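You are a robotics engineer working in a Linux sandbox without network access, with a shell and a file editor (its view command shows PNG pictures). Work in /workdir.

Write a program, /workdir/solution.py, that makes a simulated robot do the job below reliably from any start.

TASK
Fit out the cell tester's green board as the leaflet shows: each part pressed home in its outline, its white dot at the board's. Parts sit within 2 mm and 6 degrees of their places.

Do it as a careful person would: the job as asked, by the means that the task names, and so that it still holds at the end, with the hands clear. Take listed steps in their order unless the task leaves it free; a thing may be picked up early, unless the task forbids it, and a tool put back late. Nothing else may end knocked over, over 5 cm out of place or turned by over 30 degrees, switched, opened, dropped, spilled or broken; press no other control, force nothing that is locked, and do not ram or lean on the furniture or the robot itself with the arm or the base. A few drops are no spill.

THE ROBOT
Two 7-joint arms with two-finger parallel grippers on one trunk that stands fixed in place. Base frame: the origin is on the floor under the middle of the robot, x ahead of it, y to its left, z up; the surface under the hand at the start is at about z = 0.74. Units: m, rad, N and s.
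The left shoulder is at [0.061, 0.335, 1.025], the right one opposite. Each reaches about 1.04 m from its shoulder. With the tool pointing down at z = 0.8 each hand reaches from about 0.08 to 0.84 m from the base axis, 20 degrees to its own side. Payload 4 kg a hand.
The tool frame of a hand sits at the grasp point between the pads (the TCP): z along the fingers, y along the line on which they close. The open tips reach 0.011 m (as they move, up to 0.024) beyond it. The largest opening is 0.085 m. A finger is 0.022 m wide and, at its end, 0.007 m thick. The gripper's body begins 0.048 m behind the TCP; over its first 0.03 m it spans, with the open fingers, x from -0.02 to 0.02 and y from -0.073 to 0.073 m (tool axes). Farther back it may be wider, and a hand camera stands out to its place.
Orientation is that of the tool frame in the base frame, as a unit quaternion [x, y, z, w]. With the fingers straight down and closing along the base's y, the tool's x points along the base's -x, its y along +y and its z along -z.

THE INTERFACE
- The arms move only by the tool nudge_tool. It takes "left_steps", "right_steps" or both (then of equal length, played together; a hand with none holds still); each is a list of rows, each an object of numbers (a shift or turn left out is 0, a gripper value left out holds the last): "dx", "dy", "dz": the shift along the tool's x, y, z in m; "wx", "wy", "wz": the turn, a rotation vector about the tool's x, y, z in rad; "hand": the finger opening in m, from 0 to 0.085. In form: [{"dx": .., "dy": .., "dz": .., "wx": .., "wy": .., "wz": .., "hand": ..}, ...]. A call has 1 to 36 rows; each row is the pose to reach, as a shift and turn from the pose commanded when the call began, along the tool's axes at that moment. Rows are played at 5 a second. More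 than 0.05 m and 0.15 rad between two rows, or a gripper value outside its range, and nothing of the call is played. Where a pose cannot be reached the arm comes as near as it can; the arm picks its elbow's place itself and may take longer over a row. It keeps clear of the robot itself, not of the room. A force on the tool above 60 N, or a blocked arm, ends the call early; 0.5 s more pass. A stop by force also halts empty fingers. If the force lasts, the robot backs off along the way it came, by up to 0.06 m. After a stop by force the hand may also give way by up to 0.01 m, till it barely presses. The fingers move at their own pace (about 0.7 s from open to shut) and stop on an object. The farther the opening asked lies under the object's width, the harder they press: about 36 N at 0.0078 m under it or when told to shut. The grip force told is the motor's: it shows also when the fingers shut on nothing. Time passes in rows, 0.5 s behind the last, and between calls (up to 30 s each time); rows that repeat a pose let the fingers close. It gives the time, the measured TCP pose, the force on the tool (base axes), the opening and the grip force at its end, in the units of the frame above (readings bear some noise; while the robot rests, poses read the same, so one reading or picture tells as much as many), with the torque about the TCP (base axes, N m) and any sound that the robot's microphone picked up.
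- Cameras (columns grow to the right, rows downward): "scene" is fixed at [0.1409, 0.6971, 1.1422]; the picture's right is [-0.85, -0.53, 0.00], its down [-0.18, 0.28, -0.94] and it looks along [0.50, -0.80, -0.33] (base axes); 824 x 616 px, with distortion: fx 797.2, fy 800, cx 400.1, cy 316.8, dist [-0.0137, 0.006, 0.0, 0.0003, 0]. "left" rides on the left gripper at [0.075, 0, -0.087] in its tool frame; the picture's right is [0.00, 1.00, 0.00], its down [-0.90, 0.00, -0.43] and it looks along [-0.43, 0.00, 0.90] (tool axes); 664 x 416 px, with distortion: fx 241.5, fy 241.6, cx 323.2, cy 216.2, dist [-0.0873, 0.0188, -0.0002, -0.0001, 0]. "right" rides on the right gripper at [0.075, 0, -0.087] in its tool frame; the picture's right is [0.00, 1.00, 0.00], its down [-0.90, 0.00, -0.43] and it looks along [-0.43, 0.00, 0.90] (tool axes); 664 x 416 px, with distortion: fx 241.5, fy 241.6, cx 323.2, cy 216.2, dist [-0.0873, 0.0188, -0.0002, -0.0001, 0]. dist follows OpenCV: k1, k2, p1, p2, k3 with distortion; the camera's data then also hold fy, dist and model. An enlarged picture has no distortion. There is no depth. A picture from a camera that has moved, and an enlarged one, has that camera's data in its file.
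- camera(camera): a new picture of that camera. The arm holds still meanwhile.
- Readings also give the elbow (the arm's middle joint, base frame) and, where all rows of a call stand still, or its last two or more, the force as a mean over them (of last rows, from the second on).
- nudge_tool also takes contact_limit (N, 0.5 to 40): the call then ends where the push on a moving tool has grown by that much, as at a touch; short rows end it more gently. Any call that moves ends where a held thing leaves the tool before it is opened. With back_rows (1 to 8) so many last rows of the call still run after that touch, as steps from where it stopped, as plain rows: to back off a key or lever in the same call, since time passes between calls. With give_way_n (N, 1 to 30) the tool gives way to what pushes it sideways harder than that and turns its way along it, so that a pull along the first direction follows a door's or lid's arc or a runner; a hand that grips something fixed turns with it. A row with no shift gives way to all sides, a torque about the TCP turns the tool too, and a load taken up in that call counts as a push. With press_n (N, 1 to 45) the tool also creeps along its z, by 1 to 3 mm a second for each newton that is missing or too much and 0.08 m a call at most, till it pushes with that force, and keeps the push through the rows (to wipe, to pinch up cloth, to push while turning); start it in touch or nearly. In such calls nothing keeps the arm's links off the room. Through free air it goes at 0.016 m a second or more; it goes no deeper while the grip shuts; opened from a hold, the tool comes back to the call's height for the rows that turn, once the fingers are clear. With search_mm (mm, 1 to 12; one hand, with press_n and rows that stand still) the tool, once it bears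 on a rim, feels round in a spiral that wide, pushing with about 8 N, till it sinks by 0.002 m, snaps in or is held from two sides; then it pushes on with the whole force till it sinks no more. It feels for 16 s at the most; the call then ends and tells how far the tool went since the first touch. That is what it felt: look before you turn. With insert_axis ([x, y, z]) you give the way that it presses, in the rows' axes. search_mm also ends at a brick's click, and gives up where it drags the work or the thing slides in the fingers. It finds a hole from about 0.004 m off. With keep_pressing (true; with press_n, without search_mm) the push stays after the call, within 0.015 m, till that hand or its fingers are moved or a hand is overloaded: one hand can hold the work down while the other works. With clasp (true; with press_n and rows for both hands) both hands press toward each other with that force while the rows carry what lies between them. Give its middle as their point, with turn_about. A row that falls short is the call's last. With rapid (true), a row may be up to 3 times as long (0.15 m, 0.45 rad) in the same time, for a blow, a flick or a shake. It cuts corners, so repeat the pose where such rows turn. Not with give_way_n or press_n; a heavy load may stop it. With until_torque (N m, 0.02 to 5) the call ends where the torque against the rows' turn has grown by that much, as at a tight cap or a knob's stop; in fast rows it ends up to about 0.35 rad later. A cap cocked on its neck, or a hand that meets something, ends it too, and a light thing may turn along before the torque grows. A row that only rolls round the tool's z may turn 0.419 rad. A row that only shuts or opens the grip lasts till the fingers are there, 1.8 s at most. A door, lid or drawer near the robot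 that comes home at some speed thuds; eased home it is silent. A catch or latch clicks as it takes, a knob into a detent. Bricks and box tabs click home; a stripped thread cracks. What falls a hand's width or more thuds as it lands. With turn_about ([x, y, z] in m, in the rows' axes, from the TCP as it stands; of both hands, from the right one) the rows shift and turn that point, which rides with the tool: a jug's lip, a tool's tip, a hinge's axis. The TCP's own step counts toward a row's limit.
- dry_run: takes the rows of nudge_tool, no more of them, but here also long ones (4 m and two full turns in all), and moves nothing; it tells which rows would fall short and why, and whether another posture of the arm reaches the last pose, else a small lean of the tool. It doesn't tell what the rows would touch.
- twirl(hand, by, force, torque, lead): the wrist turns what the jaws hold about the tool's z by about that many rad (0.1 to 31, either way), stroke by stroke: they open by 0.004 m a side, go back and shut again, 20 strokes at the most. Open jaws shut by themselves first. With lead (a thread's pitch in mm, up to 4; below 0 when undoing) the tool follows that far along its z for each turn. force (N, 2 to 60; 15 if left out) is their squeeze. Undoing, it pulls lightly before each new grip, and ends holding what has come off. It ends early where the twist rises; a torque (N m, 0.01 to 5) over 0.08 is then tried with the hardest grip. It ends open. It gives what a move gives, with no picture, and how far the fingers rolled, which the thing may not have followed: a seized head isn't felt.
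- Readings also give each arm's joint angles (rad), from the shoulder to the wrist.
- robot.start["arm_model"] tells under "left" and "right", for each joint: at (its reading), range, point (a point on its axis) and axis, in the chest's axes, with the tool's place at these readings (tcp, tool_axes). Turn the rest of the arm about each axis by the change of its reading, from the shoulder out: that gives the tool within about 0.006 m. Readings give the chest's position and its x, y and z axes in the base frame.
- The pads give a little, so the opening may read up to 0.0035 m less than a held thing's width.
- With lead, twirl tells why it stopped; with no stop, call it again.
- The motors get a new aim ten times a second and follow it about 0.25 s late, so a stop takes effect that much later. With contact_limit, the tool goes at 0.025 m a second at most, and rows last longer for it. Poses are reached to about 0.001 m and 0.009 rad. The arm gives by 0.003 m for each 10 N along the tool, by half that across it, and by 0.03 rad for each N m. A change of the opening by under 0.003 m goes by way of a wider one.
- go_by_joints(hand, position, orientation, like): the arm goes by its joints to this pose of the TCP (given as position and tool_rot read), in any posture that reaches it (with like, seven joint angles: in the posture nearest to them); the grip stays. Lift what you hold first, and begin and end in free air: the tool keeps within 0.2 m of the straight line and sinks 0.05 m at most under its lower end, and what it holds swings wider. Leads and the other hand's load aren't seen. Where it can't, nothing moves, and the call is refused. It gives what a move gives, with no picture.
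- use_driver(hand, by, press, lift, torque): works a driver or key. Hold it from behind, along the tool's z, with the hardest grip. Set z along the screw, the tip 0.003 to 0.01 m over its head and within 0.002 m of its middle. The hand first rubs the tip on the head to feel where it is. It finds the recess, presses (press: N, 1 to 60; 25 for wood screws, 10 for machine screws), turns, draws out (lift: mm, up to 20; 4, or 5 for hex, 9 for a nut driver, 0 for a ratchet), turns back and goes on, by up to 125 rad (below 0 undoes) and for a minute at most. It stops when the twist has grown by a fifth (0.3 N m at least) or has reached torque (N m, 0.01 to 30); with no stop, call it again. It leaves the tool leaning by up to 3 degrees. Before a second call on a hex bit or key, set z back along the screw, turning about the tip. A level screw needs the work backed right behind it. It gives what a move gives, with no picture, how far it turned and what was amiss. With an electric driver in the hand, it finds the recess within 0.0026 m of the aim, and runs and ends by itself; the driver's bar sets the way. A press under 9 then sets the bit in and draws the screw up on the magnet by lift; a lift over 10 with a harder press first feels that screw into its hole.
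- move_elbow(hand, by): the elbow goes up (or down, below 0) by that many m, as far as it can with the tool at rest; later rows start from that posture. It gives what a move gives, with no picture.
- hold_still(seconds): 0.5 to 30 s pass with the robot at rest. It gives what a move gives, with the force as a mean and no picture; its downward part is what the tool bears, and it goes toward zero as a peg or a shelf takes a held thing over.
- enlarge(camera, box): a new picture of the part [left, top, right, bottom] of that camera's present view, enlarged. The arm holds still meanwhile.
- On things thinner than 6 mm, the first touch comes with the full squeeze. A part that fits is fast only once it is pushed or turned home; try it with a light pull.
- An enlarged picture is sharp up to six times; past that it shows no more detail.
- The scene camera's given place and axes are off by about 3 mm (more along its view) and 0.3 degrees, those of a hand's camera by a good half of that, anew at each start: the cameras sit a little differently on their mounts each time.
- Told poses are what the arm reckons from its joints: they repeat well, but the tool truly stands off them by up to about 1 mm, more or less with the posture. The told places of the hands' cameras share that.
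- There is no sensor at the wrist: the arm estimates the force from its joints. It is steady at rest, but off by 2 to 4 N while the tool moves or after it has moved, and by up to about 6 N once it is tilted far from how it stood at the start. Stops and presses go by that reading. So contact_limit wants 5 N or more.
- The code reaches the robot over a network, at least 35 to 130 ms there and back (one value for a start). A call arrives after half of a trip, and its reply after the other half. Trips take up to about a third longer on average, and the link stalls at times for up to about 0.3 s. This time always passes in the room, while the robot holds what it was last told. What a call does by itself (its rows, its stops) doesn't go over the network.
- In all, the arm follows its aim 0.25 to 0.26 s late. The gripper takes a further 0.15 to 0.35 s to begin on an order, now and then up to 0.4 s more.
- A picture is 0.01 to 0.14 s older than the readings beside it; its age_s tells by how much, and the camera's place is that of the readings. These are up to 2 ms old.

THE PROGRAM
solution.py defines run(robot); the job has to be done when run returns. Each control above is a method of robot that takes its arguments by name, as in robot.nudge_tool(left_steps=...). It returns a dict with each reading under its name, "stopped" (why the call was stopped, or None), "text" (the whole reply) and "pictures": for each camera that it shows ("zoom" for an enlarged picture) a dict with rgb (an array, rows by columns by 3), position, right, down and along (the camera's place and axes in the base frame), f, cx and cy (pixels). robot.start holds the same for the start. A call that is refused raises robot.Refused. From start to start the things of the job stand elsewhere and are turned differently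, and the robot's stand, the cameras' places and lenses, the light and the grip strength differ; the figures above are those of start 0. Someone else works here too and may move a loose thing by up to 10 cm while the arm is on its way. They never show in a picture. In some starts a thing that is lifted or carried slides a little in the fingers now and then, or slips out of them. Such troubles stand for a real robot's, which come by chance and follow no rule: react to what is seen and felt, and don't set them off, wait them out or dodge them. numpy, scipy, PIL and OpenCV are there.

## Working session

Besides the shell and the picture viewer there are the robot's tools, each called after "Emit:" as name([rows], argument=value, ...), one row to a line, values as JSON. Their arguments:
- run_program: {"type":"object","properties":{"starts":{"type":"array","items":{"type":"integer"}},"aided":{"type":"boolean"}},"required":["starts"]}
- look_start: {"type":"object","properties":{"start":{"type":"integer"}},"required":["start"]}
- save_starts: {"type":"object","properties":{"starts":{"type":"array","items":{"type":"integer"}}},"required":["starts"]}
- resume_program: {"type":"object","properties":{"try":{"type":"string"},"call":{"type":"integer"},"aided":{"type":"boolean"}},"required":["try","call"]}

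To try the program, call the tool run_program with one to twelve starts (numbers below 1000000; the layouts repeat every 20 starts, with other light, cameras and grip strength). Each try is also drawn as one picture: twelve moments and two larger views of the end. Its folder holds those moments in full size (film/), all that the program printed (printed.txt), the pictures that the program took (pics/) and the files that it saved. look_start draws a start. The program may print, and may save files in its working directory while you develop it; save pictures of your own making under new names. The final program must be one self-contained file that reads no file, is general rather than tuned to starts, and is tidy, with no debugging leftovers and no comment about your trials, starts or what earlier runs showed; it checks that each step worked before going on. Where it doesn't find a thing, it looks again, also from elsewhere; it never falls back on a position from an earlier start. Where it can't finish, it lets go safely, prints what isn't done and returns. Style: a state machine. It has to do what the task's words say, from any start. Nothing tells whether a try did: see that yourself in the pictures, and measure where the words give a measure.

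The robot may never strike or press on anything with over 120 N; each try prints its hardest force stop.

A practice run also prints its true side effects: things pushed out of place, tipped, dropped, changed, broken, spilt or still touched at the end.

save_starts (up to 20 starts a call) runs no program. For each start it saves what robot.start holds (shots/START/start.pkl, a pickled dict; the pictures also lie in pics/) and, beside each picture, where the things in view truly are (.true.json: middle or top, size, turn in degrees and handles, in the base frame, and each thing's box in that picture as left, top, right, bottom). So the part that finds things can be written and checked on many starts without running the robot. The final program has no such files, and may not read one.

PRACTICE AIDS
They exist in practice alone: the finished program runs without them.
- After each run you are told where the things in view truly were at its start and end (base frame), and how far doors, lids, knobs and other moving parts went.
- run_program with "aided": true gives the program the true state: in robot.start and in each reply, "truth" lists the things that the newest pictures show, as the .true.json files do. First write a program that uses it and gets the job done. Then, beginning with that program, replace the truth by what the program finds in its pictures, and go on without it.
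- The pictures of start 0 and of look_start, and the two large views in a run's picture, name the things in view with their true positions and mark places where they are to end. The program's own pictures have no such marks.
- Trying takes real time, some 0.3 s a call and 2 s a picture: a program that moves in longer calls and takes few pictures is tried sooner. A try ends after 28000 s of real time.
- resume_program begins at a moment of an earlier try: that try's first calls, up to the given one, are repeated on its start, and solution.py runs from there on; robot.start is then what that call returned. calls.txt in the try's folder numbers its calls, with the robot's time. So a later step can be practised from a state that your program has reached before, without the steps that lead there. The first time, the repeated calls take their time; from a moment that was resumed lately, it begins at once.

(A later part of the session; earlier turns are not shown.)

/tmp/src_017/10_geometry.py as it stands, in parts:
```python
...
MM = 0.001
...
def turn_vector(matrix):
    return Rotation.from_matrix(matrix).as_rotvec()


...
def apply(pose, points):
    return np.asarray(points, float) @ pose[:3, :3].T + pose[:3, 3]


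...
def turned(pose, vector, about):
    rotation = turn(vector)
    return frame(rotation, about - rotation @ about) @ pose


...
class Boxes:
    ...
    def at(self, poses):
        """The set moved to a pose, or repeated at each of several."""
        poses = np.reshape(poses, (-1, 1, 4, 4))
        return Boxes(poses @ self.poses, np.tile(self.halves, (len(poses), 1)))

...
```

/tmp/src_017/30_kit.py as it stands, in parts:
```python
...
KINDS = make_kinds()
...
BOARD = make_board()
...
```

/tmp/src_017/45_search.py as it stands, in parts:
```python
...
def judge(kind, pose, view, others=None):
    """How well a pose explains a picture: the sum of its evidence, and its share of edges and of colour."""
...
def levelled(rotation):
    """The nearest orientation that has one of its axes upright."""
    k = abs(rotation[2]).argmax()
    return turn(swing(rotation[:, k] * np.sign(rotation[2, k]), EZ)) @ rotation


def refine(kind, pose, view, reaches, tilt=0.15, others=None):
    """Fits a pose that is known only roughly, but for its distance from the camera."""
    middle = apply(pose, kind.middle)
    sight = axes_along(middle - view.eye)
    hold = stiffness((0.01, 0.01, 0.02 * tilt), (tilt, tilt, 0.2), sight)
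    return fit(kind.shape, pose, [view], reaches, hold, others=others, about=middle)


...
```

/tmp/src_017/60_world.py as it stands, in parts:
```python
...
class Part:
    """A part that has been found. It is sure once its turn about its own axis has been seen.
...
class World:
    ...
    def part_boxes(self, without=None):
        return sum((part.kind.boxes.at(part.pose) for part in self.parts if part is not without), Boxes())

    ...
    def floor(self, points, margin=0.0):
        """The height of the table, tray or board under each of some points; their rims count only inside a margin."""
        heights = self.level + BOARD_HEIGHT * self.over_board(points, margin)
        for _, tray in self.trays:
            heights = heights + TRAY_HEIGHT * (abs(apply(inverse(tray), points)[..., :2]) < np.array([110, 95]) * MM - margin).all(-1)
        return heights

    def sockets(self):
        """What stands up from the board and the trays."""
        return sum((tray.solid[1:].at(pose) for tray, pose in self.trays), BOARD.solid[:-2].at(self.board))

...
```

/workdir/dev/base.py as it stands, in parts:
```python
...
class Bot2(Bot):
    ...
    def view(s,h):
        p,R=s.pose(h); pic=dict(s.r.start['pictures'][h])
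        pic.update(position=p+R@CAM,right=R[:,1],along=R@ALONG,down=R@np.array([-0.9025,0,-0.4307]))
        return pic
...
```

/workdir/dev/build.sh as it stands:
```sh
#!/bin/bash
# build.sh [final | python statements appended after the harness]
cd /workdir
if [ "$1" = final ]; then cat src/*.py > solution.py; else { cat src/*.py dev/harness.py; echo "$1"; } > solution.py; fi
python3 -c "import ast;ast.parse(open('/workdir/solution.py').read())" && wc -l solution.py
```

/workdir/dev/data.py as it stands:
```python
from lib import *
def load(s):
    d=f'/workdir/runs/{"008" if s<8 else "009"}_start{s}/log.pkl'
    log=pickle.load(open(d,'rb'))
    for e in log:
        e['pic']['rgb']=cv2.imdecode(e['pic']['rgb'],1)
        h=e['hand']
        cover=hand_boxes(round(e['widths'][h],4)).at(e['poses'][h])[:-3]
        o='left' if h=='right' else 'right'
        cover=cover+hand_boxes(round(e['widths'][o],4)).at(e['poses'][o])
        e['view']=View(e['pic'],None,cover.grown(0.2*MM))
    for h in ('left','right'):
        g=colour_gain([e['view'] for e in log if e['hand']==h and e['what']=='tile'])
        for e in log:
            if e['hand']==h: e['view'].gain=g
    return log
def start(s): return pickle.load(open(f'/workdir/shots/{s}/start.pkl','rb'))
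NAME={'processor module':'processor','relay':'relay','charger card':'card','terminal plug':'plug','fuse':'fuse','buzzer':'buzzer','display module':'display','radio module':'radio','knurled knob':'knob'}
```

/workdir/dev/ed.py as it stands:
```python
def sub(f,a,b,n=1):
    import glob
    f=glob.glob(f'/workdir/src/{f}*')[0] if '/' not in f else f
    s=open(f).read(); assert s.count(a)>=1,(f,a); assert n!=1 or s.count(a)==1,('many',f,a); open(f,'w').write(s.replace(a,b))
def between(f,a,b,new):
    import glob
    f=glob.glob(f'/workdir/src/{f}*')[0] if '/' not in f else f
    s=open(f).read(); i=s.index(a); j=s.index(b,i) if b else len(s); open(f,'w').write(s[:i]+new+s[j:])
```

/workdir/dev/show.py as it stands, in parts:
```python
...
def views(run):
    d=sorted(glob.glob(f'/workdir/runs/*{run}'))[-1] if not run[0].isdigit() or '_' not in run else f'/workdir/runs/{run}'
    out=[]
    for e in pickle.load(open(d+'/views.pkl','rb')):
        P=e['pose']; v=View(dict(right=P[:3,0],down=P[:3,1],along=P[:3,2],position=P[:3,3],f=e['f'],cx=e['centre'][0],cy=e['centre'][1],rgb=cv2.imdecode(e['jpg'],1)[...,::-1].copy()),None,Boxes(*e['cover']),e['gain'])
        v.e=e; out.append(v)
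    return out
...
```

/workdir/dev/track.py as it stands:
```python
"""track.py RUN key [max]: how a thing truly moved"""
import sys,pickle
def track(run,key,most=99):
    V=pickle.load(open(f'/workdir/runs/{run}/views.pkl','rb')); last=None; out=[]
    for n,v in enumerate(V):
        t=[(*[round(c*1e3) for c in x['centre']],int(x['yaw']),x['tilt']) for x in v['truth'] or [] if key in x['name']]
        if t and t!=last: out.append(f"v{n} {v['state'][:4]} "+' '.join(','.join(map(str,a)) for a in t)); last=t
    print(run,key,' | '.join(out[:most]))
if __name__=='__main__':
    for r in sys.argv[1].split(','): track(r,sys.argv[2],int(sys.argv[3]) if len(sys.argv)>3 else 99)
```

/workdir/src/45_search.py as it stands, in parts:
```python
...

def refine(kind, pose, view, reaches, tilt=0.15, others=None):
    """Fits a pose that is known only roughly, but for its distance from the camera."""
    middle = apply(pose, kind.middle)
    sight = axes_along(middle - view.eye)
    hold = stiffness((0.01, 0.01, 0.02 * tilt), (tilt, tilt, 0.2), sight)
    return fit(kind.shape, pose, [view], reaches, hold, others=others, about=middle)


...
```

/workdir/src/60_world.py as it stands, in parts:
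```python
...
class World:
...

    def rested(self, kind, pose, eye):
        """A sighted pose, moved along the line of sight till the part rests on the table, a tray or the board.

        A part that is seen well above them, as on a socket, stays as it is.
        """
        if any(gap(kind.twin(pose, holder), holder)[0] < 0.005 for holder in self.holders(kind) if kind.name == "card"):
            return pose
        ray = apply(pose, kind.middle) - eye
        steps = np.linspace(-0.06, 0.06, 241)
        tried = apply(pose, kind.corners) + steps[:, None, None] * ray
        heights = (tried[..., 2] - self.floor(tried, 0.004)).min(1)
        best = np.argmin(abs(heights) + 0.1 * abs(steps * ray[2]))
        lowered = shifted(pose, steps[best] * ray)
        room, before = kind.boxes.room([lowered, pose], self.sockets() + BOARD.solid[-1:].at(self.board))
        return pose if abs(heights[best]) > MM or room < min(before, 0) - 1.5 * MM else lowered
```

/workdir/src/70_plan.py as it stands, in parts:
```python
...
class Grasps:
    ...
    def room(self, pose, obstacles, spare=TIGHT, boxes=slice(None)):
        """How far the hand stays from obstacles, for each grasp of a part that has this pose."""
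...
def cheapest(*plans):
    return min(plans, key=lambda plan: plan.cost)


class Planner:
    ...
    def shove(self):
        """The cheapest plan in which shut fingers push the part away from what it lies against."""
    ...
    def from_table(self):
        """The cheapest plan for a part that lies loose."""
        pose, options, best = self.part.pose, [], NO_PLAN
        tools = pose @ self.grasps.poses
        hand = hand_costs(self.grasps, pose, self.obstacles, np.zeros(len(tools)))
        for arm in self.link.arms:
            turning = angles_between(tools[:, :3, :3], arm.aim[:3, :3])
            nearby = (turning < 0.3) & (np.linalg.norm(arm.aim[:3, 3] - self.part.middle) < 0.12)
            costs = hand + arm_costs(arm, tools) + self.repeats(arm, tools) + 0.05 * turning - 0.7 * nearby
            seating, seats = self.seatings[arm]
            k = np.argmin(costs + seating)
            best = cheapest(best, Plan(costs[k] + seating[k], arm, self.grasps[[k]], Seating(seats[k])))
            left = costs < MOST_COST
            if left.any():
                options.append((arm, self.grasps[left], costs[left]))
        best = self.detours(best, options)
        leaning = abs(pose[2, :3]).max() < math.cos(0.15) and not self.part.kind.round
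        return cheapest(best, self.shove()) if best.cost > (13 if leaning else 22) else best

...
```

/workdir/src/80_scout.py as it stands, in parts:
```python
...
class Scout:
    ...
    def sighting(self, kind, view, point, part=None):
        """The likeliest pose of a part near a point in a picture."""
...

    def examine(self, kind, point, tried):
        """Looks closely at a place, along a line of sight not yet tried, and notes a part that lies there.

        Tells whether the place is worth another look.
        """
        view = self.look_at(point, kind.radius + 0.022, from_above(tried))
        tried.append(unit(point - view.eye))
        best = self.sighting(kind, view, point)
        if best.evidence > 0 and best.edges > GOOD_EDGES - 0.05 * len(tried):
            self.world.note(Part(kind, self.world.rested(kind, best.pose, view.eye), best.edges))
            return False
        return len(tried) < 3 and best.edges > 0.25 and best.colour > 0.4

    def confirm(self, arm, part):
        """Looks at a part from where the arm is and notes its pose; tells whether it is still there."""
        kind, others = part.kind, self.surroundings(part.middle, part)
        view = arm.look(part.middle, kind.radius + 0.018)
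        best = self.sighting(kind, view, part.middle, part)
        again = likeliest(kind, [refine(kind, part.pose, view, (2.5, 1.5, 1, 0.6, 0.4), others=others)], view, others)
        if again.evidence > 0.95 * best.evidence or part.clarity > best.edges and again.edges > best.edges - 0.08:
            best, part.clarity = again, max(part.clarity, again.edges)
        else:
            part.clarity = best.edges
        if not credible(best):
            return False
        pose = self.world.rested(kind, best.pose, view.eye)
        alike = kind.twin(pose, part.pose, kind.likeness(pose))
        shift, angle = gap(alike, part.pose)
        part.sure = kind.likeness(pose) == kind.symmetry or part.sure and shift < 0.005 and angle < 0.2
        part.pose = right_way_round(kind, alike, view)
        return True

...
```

Emit:
run_program(starts=[11,14,17], aided=true)

```text
start 11: the program ran to its end; ended at 455 s after 346 calls; force stops 0; side effects: none; picture: runs/018_start11/film.png
truly, at the start (base frame, m): processor module middle [0.46, 0.22, 0.752], turned -156.0 degrees; relay middle [0.439, 0.322, 0.751], turned 112.0 degrees; charger card middle [0.618, 0.128, 0.763], turned -90.0 degrees; charger card middle [0.56, 0.266, 0.763], turned -90.0 degrees; terminal plug middle [0.445, -0.075, 0.746], turned -24.0 degrees; fuse middle [0.633, 0.089, 0.748], turned -55.0 degrees; buzzer middle [0.652, 0.316, 0.748], turned 115.0 degrees; display module middle [0.513, -0.423, 0.752], turned 48.0 degrees; radio module middle [0.407, -0.212, 0.746], turned 57.0 degrees; relay middle [0.736, -0.277, 0.751], turned 172.0 degrees; charger card middle [0.576, -0.264, 0.763], turned -89.0 degrees; charger card middle [0.577, -0.338, 0.763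], turned -89.0 degrees; terminal plug middle [0.543, -0.211, 0.747], turned -164.0 degrees; knurled knob middle [0.459, -0.121, 0.748], turned -175.0 degrees; first module board middle [0.56, 0.2, 0.747], turned -90.0 degrees; green main board middle [0.6, -0.07, 0.759], turned -90.0 degrees
truly, at the end (base frame, m): processor module middle [0.46, 0.22, 0.752], turned -156.0 degrees; relay middle [0.439, 0.322, 0.751], turned 112.0 degrees; charger card middle [0.618, 0.128, 0.763], turned -90.0 degrees; charger card middle [0.56, 0.266, 0.763], turned -90.0 degrees; terminal plug middle [0.546, 0.018, 0.774], turned -90.0 degrees; fuse middle [0.546, -0.066, 0.774], turned -88.0 degrees; buzzer middle [0.652, 0.316, 0.748], turned 115.0 degrees; display module middle [0.513, -0.423, 0.752], turned 48.0 degrees; radio module middle [0.407, -0.212, 0.746], turned 57.0 degrees; relay middle [0.736, -0.277, 0.751], turned 172.0 degrees; charger card middle [0.576, -0.264, 0.763], turned -89.0 degrees; charger card middle [0.577, -0.338, 0.763], turned -89.0 degrees; terminal plug middle [0.543, -0.211, 0.747], turned -164.0 degrees; knurled knob middle [0.459, -0.121, 0.748], turned -175.0 degrees; second module board middle [0.577, -0.33, 0.747], turned -89.0 degrees; yellow lead middle [0.677, -0.532, 0.742]
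Not fitted: processor, radio, display, card, card, card, card, relay, relay, plug, knob, buzzer
done 2 t 454.6

start 14: the program ran to its end; ended at 418 s after 300 calls; force stops 0; side effects: none; picture: runs/018_start14/film.png
truly, at the start (base frame, m): processor module middle [0.736, 0.414, 0.747], turned -139.0 degrees; relay middle [0.5, 0.007, 0.751], turned 18.0 degrees; charger card middle [0.668, 0.228, 0.763], turned -90.0 degrees; charger card middle [0.61, 0.366, 0.763], turned -90.0 degrees; terminal plug middle [0.71, 0.236, 0.751], turned 5.0 degrees; fuse middle [0.596, 0.441, 0.743], turned -138.0 degrees; buzzer middle [0.462, -0.04, 0.748], turned 120.0 degrees; display module middle [0.573, -0.418, 0.746], turned 82.0 degrees; radio module middle [0.518, -0.042, 0.746], turned -164.0 degrees; relay middle [0.785, -0.037, 0.751], turned -127.0 degrees; charger card middle [0.61, -0.174, 0.763], turned -90.0 degrees; charger card middle [0.61, -0.248, 0.763], turned -90.0 degrees; terminal plug middle [0.761, -0.208, 0.746], turned -66.0 degrees; knurled knob middle [0.6, -0.317, 0.754], turned -152.0 degrees; second module board middle [0.61, -0.24, 0.747], turned -90.0 degrees; green main board middle [0.65, 0.03, 0.759], turned -90.0 degrees
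truly, at the end (base frame, m): processor module middle [0.736, 0.414, 0.747], turned -139.0 degrees; relay middle [0.5, 0.007, 0.751], turned 18.0 degrees; charger card middle [0.673, 0.227, 0.763], turned -88.0 degrees; charger card middle [0.612, 0.363, 0.763], turned -88.0 degrees; terminal plug middle [0.596, 0.118, 0.774], turned -90.0 degrees; fuse middle [0.596, 0.034, 0.774], turned 89.0 degrees; buzzer middle [0.462, -0.04, 0.748], turned 120.0 degrees; display module middle [0.573, -0.418, 0.746], turned 82.0 degrees; radio module middle [0.518, -0.042, 0.746], turned -164.0 degrees; relay middle [0.785, -0.037, 0.751], turned -127.0 degrees; charger card middle [0.61, -0.174, 0.763], turned -90.0 degrees; charger card middle [0.61, -0.248, 0.763], turned -90.0 degrees; terminal plug middle [0.761, -0.208, 0.746], turned -66.0 degrees; knurled knob middle [0.6, -0.317, 0.754], turned -152.0 degrees; first module board middle [0.613, 0.297, 0.747], turned -88.0 degrees; black lead middle [0.727, -0.532, 0.742]
Not fitted: processor, radio, display, card, card, card, card, relay, relay, plug, knob, buzzer
done 2 t 418.2

start 17: the program ran to its end; ended at 590 s after 458 calls; force stops 0; side effects: none; picture: runs/018_start17/film.png
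truly, at the start (base frame, m): processor module middle [0.57, 0.302, 0.753], turned 101.0 degrees; relay middle [0.492, -0.131, 0.751], turned -167.0 degrees; charger card middle [0.668, 0.128, 0.763], turned -90.0 degrees; charger card middle [0.61, 0.266, 0.763], turned -90.0 degrees; terminal plug middle [0.585, 0.166, 0.752], turned -4.0 degrees; fuse middle [0.71, 0.099, 0.746], turned 177.0 degrees; buzzer middle [0.594, 0.357, 0.748], turned 134.0 degrees; display module middle [0.453, -0.237, 0.746], turned -135.0 degrees; radio module middle [0.755, -0.265, 0.746], turned -163.0 degrees; relay middle [0.814, -0.336, 0.751], turned 111.0 degrees; charger card middle [0.61, -0.274, 0.763], turned -90.0 degrees; charger card middle [0.61, -0.348, 0.763], turned -90.0 degrees; terminal plug middle [0.641, -0.456, 0.751], turned -118.0 degrees; knurled knob middle [0.716, -0.357, 0.751], turned 55.0 degrees; green main board middle [0.65, -0.07, 0.759], turned -90.0 degrees; second module board middle [0.61, -0.34, 0.747], turned -90.0 degrees
truly, at the end (base frame, m): processor module middle [0.57, 0.302, 0.753], turned 101.0 degrees; relay middle [0.492, -0.131, 0.751], turned -167.0 degrees; charger card middle [0.665, 0.128, 0.763], turned -90.0 degrees; charger card middle [0.61, 0.266, 0.763], turned -90.0 degrees; terminal plug middle [0.596, 0.019, 0.774], turned -90.0 degrees; fuse middle [0.596, -0.065, 0.773], turned 90.0 degrees; buzzer middle [0.594, 0.357, 0.748], turned 134.0 degrees; display module middle [0.453, -0.237, 0.746], turned -135.0 degrees; radio module middle [0.755, -0.265, 0.746], turned -163.0 degrees; relay middle [0.814, -0.336, 0.751], turned 111.0 degrees; charger card middle [0.61, -0.274, 0.763], turned -90.0 degrees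; charger card middle [0.61, -0.348, 0.763], turned -90.0 degrees; terminal plug middle [0.641, -0.456, 0.751], turned -118.0 degrees; knurled knob middle [0.716, -0.357, 0.751], turned 55.0 degrees; second module board middle [0.61, -0.34, 0.747], turned -90.0 degrees; yellow lead middle [0.727, -0.532, 0.742]
Trouble: the fuse has left the hand
Trouble: the fuse is seen differently each time
Trouble: the fuse is seen differently each time
Trouble: the fuse is seen differently each time
Not fitted: processor, radio, display, card, card, card, card, relay, relay, plug, knob, buzzer
done 2 t 590.4
```

```bash
cd /workdir; python3 dev/sum.py 018 'fuse|plug' 900; cd dev; python3 track.py 018_start11,018_start17 fuse 8;  python3 track.py 018_start14 terminal 5; python3 track.py 018_start11,018_start14,018_start17 'module board' 6
```

```text
018_start11
plug9 155+94: A lH4.0:x75>x15 s.87 P I h.88 lH3.8:x75>x15 H h.69 I h.91 rS0.6:x15 AL h.90 E snap snap PR V -0.2
fuse13 250+198: A lS11.3:push SHOVE s.82 SEARCH s.88 A lS14.0:push SHOVE s.83 SEARCH s.85 A rH11.4:x75>x15 s.84 P I h.78 rH9.8:x75>x0 H h.78(0.9,8)f I h.79 rH8.8:x83>x0 H h.77 I h.54 lS1.1:x1 AL h.77(0.6,4)f h.72 E NOSNAP PR snap snap V -0.3 CHECK 0.6 -0.5 FINISH
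018_start14
plug9 166+140: A lS10.4:push SHOVE s.85 SEARCH s.89 A lH5.8:x90>x0 s.89 P I h.86 lH4.5:x90>y0 H h.86f I h.73 rS0.5:y1 AL h.86 E snap snap PR V -0.3
fuse13 306+107: A lH10.6:x90>x0 s.87 lH10.1:x75>x15 s.91 P I h.80 lH7.7:x75>x0 H h.85(0.5,5)f I h.84(1.6,4)f rS3.4:x4 AL h.76 E NOSNAP PR snap snap V -0.2 CHECK 0.1 0.6 FINISH
018_start17
plug9 161+98: A lH4.4:x75>x0 s.89 P I h.88 lH4.2:x75>x0 H h.89 I h.90(1.1,4)f rS2.0:x4 AL h.90 E NOSNAP PR snap snap V -0.5
fuse13 259+324: A lS10.6:push SHOVE s.81 SEARCH s.82 A lS15.6:push SHOVE s.86 SEARCH s.84 A lH15.1:x75>x15 s.87 lH15.2:x60>x30 s.76 P I !the fuse has left the hand REC STOP SEARCH s.86 A lH12.6:x75>x15 s.85 lS4.3:x45 s.77 lS17.1:push SHOVE s.86 SEARCH s.83 A lH10.5:x75>x15 s.88 lS6.7:x45 s.83 lH10.1:x75>x15 s.89 lS4.4:x45 s.85 !the fuse is seen differently each time REC A lH10.2:x75>x15 s.86 lS3.8:x45 s.87 lH11.9:x75>x15 s.83 lS3.9:x45 s.87 !the fuse is seen differently each time REC A lH12.3:x75>x15 s.80 lH9.6:x75>x15 s.88 lS6.7:x45 s.83 lH10.2:x75>x15 s.84 !the fuse is seen differently each time REC A lS4.1:x45 s.86 lH13.4:x75>x15 s.86 P I h.75 lH7.7:x75>x15 H h.86 I h.82 rS3.0:x15 AL h.79 E NOSNAP PR snap snap V -0.1 CHECK 0.5 -0.1 FINISH
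018_start11 fuse v0 surv 633,89,748,-55,100 | v37 sear 650,78,743,-75,86 | v40 sear 682,77,743,-90,86 | v43 insp 681,77,793,-87,86 | v44 hand 450,0,811,-175,42 | v46 hand 450,2,810,-176,38 | v47 hand 450,2,810,-176,39 | v48 insp 451,2,810,-176,39
018_start17 fuse v0 surv 710,99,746,177,87 | v39 sear 717,95,743,163,86 | v42 sear 726,114,743,163,86 | v46 insp 732,79,743,65,86 | v52 sear 746,82,743,81,86 | v68 insp 746,83,792,81,85 | v69 hand 500,1,810,-180,31 | v71 insp 499,1,810,-180,31
018_start14 terminal v0 surv 710,236,751,5,91 761,-208,746,-66,90 | v29 sear 720,227,746,3,90 761,-208,746,-66,90 | v32 insp 721,227,797,3,90 761,-208,746,-66,90 | v33 hand 460,0,810,0,44 761,-208,746,-66,90 | v36 alig 597,118,787,-90,2 761,-208,746,-66,90
018_start11 module board v0 surv 560,200,747,-90,0 | v5 surv 560,200,747,-90,0 577,-330,747,-89,0 | v7 surv 560,200,747,-90,0 | v10 surv 577,-330,747,-89,0 560,200,747,-90,0 | v12 surv 560,200,747,-90,0 | v15 surv 577,-330,747,-89,0 560,200,747,-90,0
018_start14 module board v0 surv 610,300,747,-90,0 | v10 surv 610,-240,747,-90,0 610,300,747,-90,0 | v12 surv 610,300,747,-90,0 | v16 surv 610,-240,747,-90,0 | v17 surv 610,-240,747,-90,0 610,300,747,-90,0 | v18 surv 610,300,747,-90,0 610,-240,747,-90,0
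018_start17 module board v0 surv 610,200,747,-90,0 | v5 surv 610,200,747,-90,0 610,-340,747,-90,0 | v7 surv 610,200,747,-90,0 | v10 surv 610,-340,747,-90,0 610,200,747,-90,0 | v15 surv 610,-340,747,-90,0 | v17 surv 610,-340,747,-90,0 610,200,747,-90,0
```

```bash
cd /workdir && awk '$1>=395 && $1<=500' runs/018_start17/log.txt | grep -E "sight|now|plan" | cut -c1-150 | head -40; echo; awk '$1>=320 && $1<=372' runs/018_start17/log.txt | cut -c1-150 | head -30
```

```text
 408.8 #304     v53 sight fuse ev 217 e 0.83 c 1.00 at [747.1 81.6 738.6] tilt 90 0.5s
 408.8 #304     plan l Handover 10.5 x75@[-0 -1 -7] > x15@[0 -5 9] 0.6s
 416.7 #309     v54 sight fuse ev 197 e 0.88 c 0.88 at [746.4 82.0 744.8] tilt 71 0.5s
 416.7 #309     now True [746.3 82.0 744.3] tilt 71 0.88
 416.7 #309     plan l Seating 6.7 x45@[-0 -1 8] 0.4s
 420.8 #313     v55 sight fuse ev 224 e 0.83 c 0.99 at [746.5 81.6 741.2] tilt 87 0.6s
 420.8 #313     now True [746.5 81.6 743.2] tilt 87 0.88
 420.8 #313     plan l Handover 10.1 x75@[-0 -1 -7] > x15@[0 -5 9] 0.5s
 424.2 #316     v56 sight fuse ev 200 e 0.89 c 0.88 at [746.5 82.1 744.1] tilt 69 0.5s
 424.2 #316     now True [746.6 82.1 744.5] tilt 69 0.89
 424.2 #316     plan l Seating 4.4 x45@[-0 -1 7] 0.3s
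 428.6 #320     v57 sight fuse ev 192 e 0.85 c 0.89 at [746.3 82.0 741.0] tilt 84 0.5s
 428.6 #320     now True [746.3 82.0 743.3] tilt 84 0.85
 432.6 #323     plan l Handover 10.2 x75@[-0 -1 -7] > x15@[0 -5 9] 0.5s
 436.4 #327     v58 sight fuse ev 129 e 0.86 c 0.64 at [746.3 82.0 743.6] tilt 67 0.6s
 436.4 #327     now True [746.7 82.0 744.9] tilt 67 0.86
 436.4 #327     plan l Seating 3.8 x45@[-0 -1 7] 0.3s
 440.9 #331     v59 sight fuse ev 183 e 0.87 c 0.82 at [746.2 82.0 741.7] tilt 82 0.4s
 440.9 #331     now True [746.2 82.0 743.3] tilt 82 0.87
 440.9 #331     plan l Handover 11.9 x75@[-0 -1 -7] > x15@[0 -5 9] 0.6s
 445.4 #335     v60 sight fuse ev 101 e 0.83 c 0.54 at [746.0 82.2 743.3] tilt 65 0.6s
 445.4 #335     now True [746.7 82.2 745.1] tilt 67 0.87
 445.4 #335     plan l Seating 3.9 x45@[-0 -1 7] 0.3s
 448.7 #338     v61 sight fuse ev 167 e 0.87 c 0.80 at [746.3 81.7 741.9] tilt 81 0.5s
 448.7 #338     now True [746.4 81.7 743.5] tilt 81 0.87
 452.4 #341     plan l Handover 12.3 x75@[-0 -1 -7] > x15@[0 -5 9] 0.7s
 456.5 #345     v62 sight fuse ev 57 e 0.80 c 0.42 at [746.3 82.1 744.2] tilt 65 0.7s
 456.5 #345     now True [746.1 82.1 743.5] tilt 90 0.87
 456.5 #345     plan l Handover 9.6 x75@[-0 -1 -7] > x15@[0 -5 9] 0.6s
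 461.1 #349     v63 sight fuse ev 211 e 0.88 c 0.92 at [746.2 82.0 744.0] tilt 71 0.5s
 461.1 #349     now True [746.3 82.0 744.3] tilt 71 0.88
 461.1 #349     plan l Seating 6.7 x45@[-0 -1 8] 0.4s
 465.5 #353     v64 sight fuse ev 223 e 0.83 c 0.99 at [746.7 81.5 741.4] tilt 87 0.6s
 465.5 #353     now True [746.2 81.6 743.1] tilt 85 0.88
 465.5 #353     plan l Handover 10.2 x75@[-0 -1 -7] > x15@[0 -5 9] 0.6s
 470.1 #357     v65 sight fuse ev 206 e 0.84 c 0.87 at [746.1 82.2 743.1] tilt 85 0.5s
 470.1 #357     now True [746.4 82.1 744.6] tilt 68 0.88
 473.7 #360     plan l Seating 4.1 x45@[-0 -1 7] 0.3s
 477.6 #364     v66 sight fuse ev 187 e 0.86 c 0.84 at [746.3 82.0 742.1] tilt 83 0.5s
 477.6 #364     now True [746.3 82.0 743.7] tilt 83 0.86

 326.5 #240     v43 tray [-0.3 0.6 -0.0] 0.1 > [609.7 200.3]
 326.5 #240     v43 sight fuse ev 149 e 0.84 c 0.72 at [727.3 113.6 740.7] tilt 88 0.8s
 326.5 #240 APPROACH fuse13
 326.5 #240     plan l Handover 15.1 x75@[0 2 -5] > x15@[0 5 9] 0.7s
 334.7 #245     v44 tray [0.8 -0.5 -0.0] 0.1 > [610.4 199.7]
 334.7 #245     v44 sight fuse ev 236 e 0.87 c 0.99 at [727.4 114.2 741.1] tilt 83 0.8s
 334.7 #245     now True [727.3 113.6 743.1] tilt 84 0.88
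 334.7 #245     plan l Handover 15.2 x60@[0 4 -5] > x30@[0 5 11] 0.7s
 339.6 #249     v45 tray [-0.2 0.1 -0.0] 0.1 > [610.3 199.8]
 339.6 #249     v45 sight fuse ev 84 e 0.76 c 0.54 at [727.7 113.6 747.7] tilt 77 0.8s
 339.6 #249     now True [727.1 113.6 743.7] tilt 80 0.88
 339.6 #249 PICK fuse13
 345.6 #254     settle [-0.9 0.1 -1.1] -> [0.1 -0.1 0.1] 0.3deg 4 calls
 347.6 #255     nudge l {'contact_limit': 9.0} pos [728.1 113.3 768.8] F [1.6 -0.6 -1.3] w 24.1  
 348.7 #256     settle [0.1 0.6 -0.2] -> [0.1 0.5 -0.4] 0.3deg 1 calls
 350.5 #257     nudge l {'contact_limit': 6.0} pos [729.0 112.9 767.8] F [0.4 -0.5 2.8] w 24.1  
 354.4 #260 INSPECT fuse13
 356.5 #263     v46 hold failed
 356.5 #263 !!! Trouble the fuse has left the hand
 356.5 #263 RECOVER fuse13
 357.3 #264     nudge l {} pos [727.9 112.7 815.8] F [0.9 0.7 -1.6] w 0.0 stopped in row 1 (left hand): the held thing left the tool; the commanded po
 361.3 #268 SEARCH fuse13
 368.2 #276     v48 tray [-0.2 0.1 -0.0] 0.1 > [610.3 200.1]
 368.2 #276     v48 sight fuse ev 240 e 0.86 c 0.97 at [733.0 79.1 741.8] tilt 87 0.8s
 368.2 #276 APPROACH fuse13
 368.2 #276     plan l Handover 12.6 x75@[0 1 -7] > x15@[0 5 9] 0.6s
```

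```bash
cd /workdir && cat dev/acc.py | head -30; python3 - <<'EOF'
import pickle
V=pickle.load(open('/workdir/runs/018_start17/views.pkl','rb'))
print([x for x in V[54]['truth'] if 'fuse' in x['name']], V[54]['items'][-1][0])
EOF
```

```text
from show import *
from data import NAME
import collections
out=collections.defaultdict(list)
for run in sys.argv[1].split(','):
    V=views(run)
    for n,v in enumerate(V[:400]):
        e=v.e
        for k,P in e['items']:
            if k=='board' or not e['truth']: continue
            m=apply(P,KINDS[k].middle)
            c=[t for t in e['truth'] if NAME.get(t.get('name'))==k]
            if not c: continue
            key='centre'
            t=min(c,key=lambda t:np.linalg.norm(np.array(t[key])-m))
            d=m-np.array(t[key])
            if np.linalg.norm(d)>0.012: continue
            s=unit(m-v.eye)
            out[k].append((run[-2:],n,e['state'][:4],e['arm'][0],d/MM,d@s/MM,np.degrees(np.arccos(-s@P[:3,2]))))
for k,r in out.items():
    print(k)
    print('  '+'\n  '.join(' '.join(f'{a}v{n}{st}{h}{np.round(d,1)}s{ds:.1f}a{an:.0f}'.replace(' ',',').replace(',,',',') for a,n,st,h,d,ds,an in r[i:i+4]) for i in range(0,min(len(r),int(sys.argv[2])),4)))
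[{'name': 'fuse', 'centre': [0.746, 0.082, 0.743], 'size': [0.019, 0.006, 0.019], 'yaw': 81.0, 'tilt': 86, 'foot_top_z': [0.739, 0.746]}] fuse
```

```bash
cd /workdir && cat > /tmp/t2.py <<'EOF'
import sys; sys.path.insert(0,'/workdir/dev')
from show import *
from data import NAME
import collections
rows=[]
for d in sorted(glob.glob('/workdir/runs/01[478]_*')):
    run=d.split('/')[-1]
    try: V=views(run)
    except Exception: continue
    for n,v in enumerate(V):
        e=v.e
        if e['state'] not in('approach','search','survey','shove') or not e['truth']: continue
        for k,P in e['items']:
            if k not in KINDS or KINDS[k].round: continue
            kind=KINDS[k]; m=apply(P,kind.middle)
            c=[t for t in e['truth'] if NAME.get(t.get('name'))==k]
            if not c: continue
            t=min(c,key=lambda t:np.linalg.norm(np.array(t['centre'])-m))
            if np.linalg.norm(m-t['centre'])>0.012: continue
            e0=judge(kind,P,v)[1]
            if e0<0.6: continue
            lean=math.degrees(math.acos(min(abs(P[2,:3]).max(),1))); tilt=math.degrees(math.acos(np.clip(P[2,2],-1,1)))
            if lean<5 and abs(tilt-t['tilt'])<5: rows.append(None); continue
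            F=turned(P,turn_vector(levelled(P[:3,:3])@P[:3,:3].T),m)
            F=refine(kind,F,v,(1.4,1,0.6,0.4),0.002)
            rows.append((k,run[1:3]+run[9:],n,t['tilt'],round(tilt),round(lean),e0,judge(kind,F,v)[1]))
print(len(rows),sum(r is None for r in rows))
R=[r for r in rows if r]
for k in KINDS:
    print(k,' '.join(f'{r[3]}/{r[4]}/{r[5]}:{r[6]*100:.0f}>{r[7]*100:.0f}' for r in R if r[0]==k))
EOF
time python3 /tmp/t2.py
```

```text
366 237
processor 12/12/12:85>58 12/12/12:82>30 12/12/12:85>57 12/12/12:85>31 15/15/15:83>42 15/15/15:76>21 12/12/12:84>58
radio 0/7/7:89>84 0/8/8:87>85 0/10/10:92>90 0/8/8:87>86 0/9/9:88>84 0/8/8:87>86 0/5/5:90>88 0/8/8:87>87 0/7/7:92>90
display 0/5/5:83>77 14/12/12:83>49 8/8/8:84>72 8/8/8:90>74 8/9/9:90>75 8/9/9:90>75 8/9/9:90>74 8/8/8:91>75 8/8/8:90>74 8/9/9:90>75 8/8/8:90>74 8/8/8:90>76 8/8/8:90>74 8/9/9:90>75 8/8/8:90>75 8/8/8:90>74 8/9/9:89>74 8/8/8:90>75 8/8/8:89>75 8/8/8:90>74 8/8/8:90>75 8/8/8:91>74 8/8/8:90>76 8/8/8:90>74 8/8/8:91>75 8/8/8:90>74 6/6/6:81>51 6/5/5:85>48
card 4/5/5:65>47
relay 0/11/11:78>34 0/5/5:91>90 0/7/7:80>79 0/11/11:79>36 0/8/8:66>61 90/81/9:77>73 0/7/7:71>77
plug 0/11/11:74>71 91/92/35:86>44 91/92/32:81>29 99/97/19:86>40 98/97/19:86>23 91/92/32:85>45 90/91/32:86>24 92/91/32:83>37 92/93/29:83>34 92/92/29:88>48 92/92/29:84>27 91/88/30:89>43 91/92/30:82>37 91/93/28:84>42 91/91/29:81>39 91/91/32:86>47 91/91/32:84>31 99/98/19:86>36
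fuse 100/97/21:83>73 100/99/24:87>43 99/100/15:87>81 99/98/15:92>51 86/80/10:88>91 87/89/21:84>74 87/88/24:85>38 88/89/19:85>80 88/89/20:82>45 86/109/21:75>76 86/91/2:86>85 86/85/6:89>82 100/100/24:85>59 100/100/25:82>35 96/97/16:90>68 96/92/13:87>57 90/86/15:88>87 90/90/17:87>61 86/85/5:88>89 86/65/30:62>58 86/91/1:88>88 86/69/22:77>77 86/67/24:82>82 86/90/5:78>80 86/76/18:71>64 86/80/10:88>90 86/83/8:77>53 86/84/6:91>82 86/80/10:91>93 86/83/8:78>54 86/82/8:89>82 86/83/7:90>82 86/82/9:82>59 86/83/8:77>51 86/81/9:89>80 100/97/22:85>73 100/99/25:82>36 86/83/8:88>89 86/85/5:84>80 86/84/6:87>74 86/84/7:91>83 87/88/22:84>74 87/88/23:81>32 86/83/8:87>80 86/77/13:76>64 86/68/22:85>78 86/83/15:77>84 86/71/19:88>82 86/69/21:90>78 86/84/6:85>87 86/67/23:86>82 86/82/8:87>89 86/65/25:83>82 86/81/9:87>90 86/65/25:80>83 86/71/19:88>83 86/85/5:84>80 86/83/8:86>89 86/85/5:85>80
buzzer 
knob 
real	0m22.079s
user	0m21.657s
sys	0m0.825s
```

```bash
cd /workdir && cat > /tmp/e2.py <<'EOF'
import sys; sys.path.insert(0,'/workdir/dev')
from ed import *
sub('60','''    def rested(self, kind, pose, eye):''','''    def unsupported(self, kind, pose, without=None):
        """Tells whether a pose leans although nothing is there to lean on."""
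        corners = apply(pose, kind.corners)
        even = np.ptp([self.floor(corners, margin) for margin in (-0.004, 0.004)]) < MM
        things = self.sockets() + self.part_boxes(without) + BOARD.solid[-1:].at(self.board) + self.leaflet
        return leaning(kind, pose) and even and kind.boxes.room(pose, things)[0] > 2 * MM

    def rested(self, kind, pose, eye):''')
sub('45','''def refine(''','''def leaning(kind, pose):
    """Tells whether a part with flat faces lies on none of them."""
    return not kind.round and abs(pose[2, :3]).max() < math.cos(0.12)


def refine(''')
sub('70','''        leaning = abs(pose[2, :3]).max() < math.cos(0.15) and not self.part.kind.round
        return cheapest(best, self.shove()) if best.cost > (13 if leaning else 22) else best''',
'''        return cheapest(best, self.shove()) if best.cost > (13 if leaning(self.part.kind, pose) else 22) else best''')
sub('80','''    def examine(self, kind, point, tried):''','''    def resting_pose(self, kind, sighting, view, part=None):
        """The pose of a sighted part, set down on what is under it, and level unless it leans on something."""
        pose = self.world.rested(kind, sighting.pose, view.eye)
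        if self.world.unsupported(kind, pose, part):
            flat = turned(pose, turn_vector(levelled(pose[:3, :3]) @ pose[:3, :3].T), apply(pose, kind.middle))
            flat = refine(kind, flat, view, (1.4, 1, 0.6, 0.4), 0.002)
            if judge(kind, flat, view)[1] > sighting.edges - 0.15:
                return self.world.rested(kind, flat, view.eye)
        return pose

    def examine(self, kind, point, tried):''')
sub('80','Part(kind, self.world.rested(kind, best.pose, view.eye), best.edges)','Part(kind, self.resting_pose(kind, best, view), best.edges)')
sub('80','pose = self.world.rested(kind, best.pose, view.eye)\n        alike','pose = self.resting_pose(kind, best, view, part)\n        alike')
EOF
python3 /tmp/e2.py; grep -n "leaning" src/*.py; dev/build.sh
```

```text
src/45_search.py:119:def leaning(kind, pose):
src/60_world.py:116:        return leaning(kind, pose) and even and kind.boxes.room(pose, things)[0] > 2 * MM
src/70_plan.py:320:        return cheapest(best, self.shove()) if best.cost > (13 if leaning(self.part.kind, pose) else 22) else best
2668 solution.py
```

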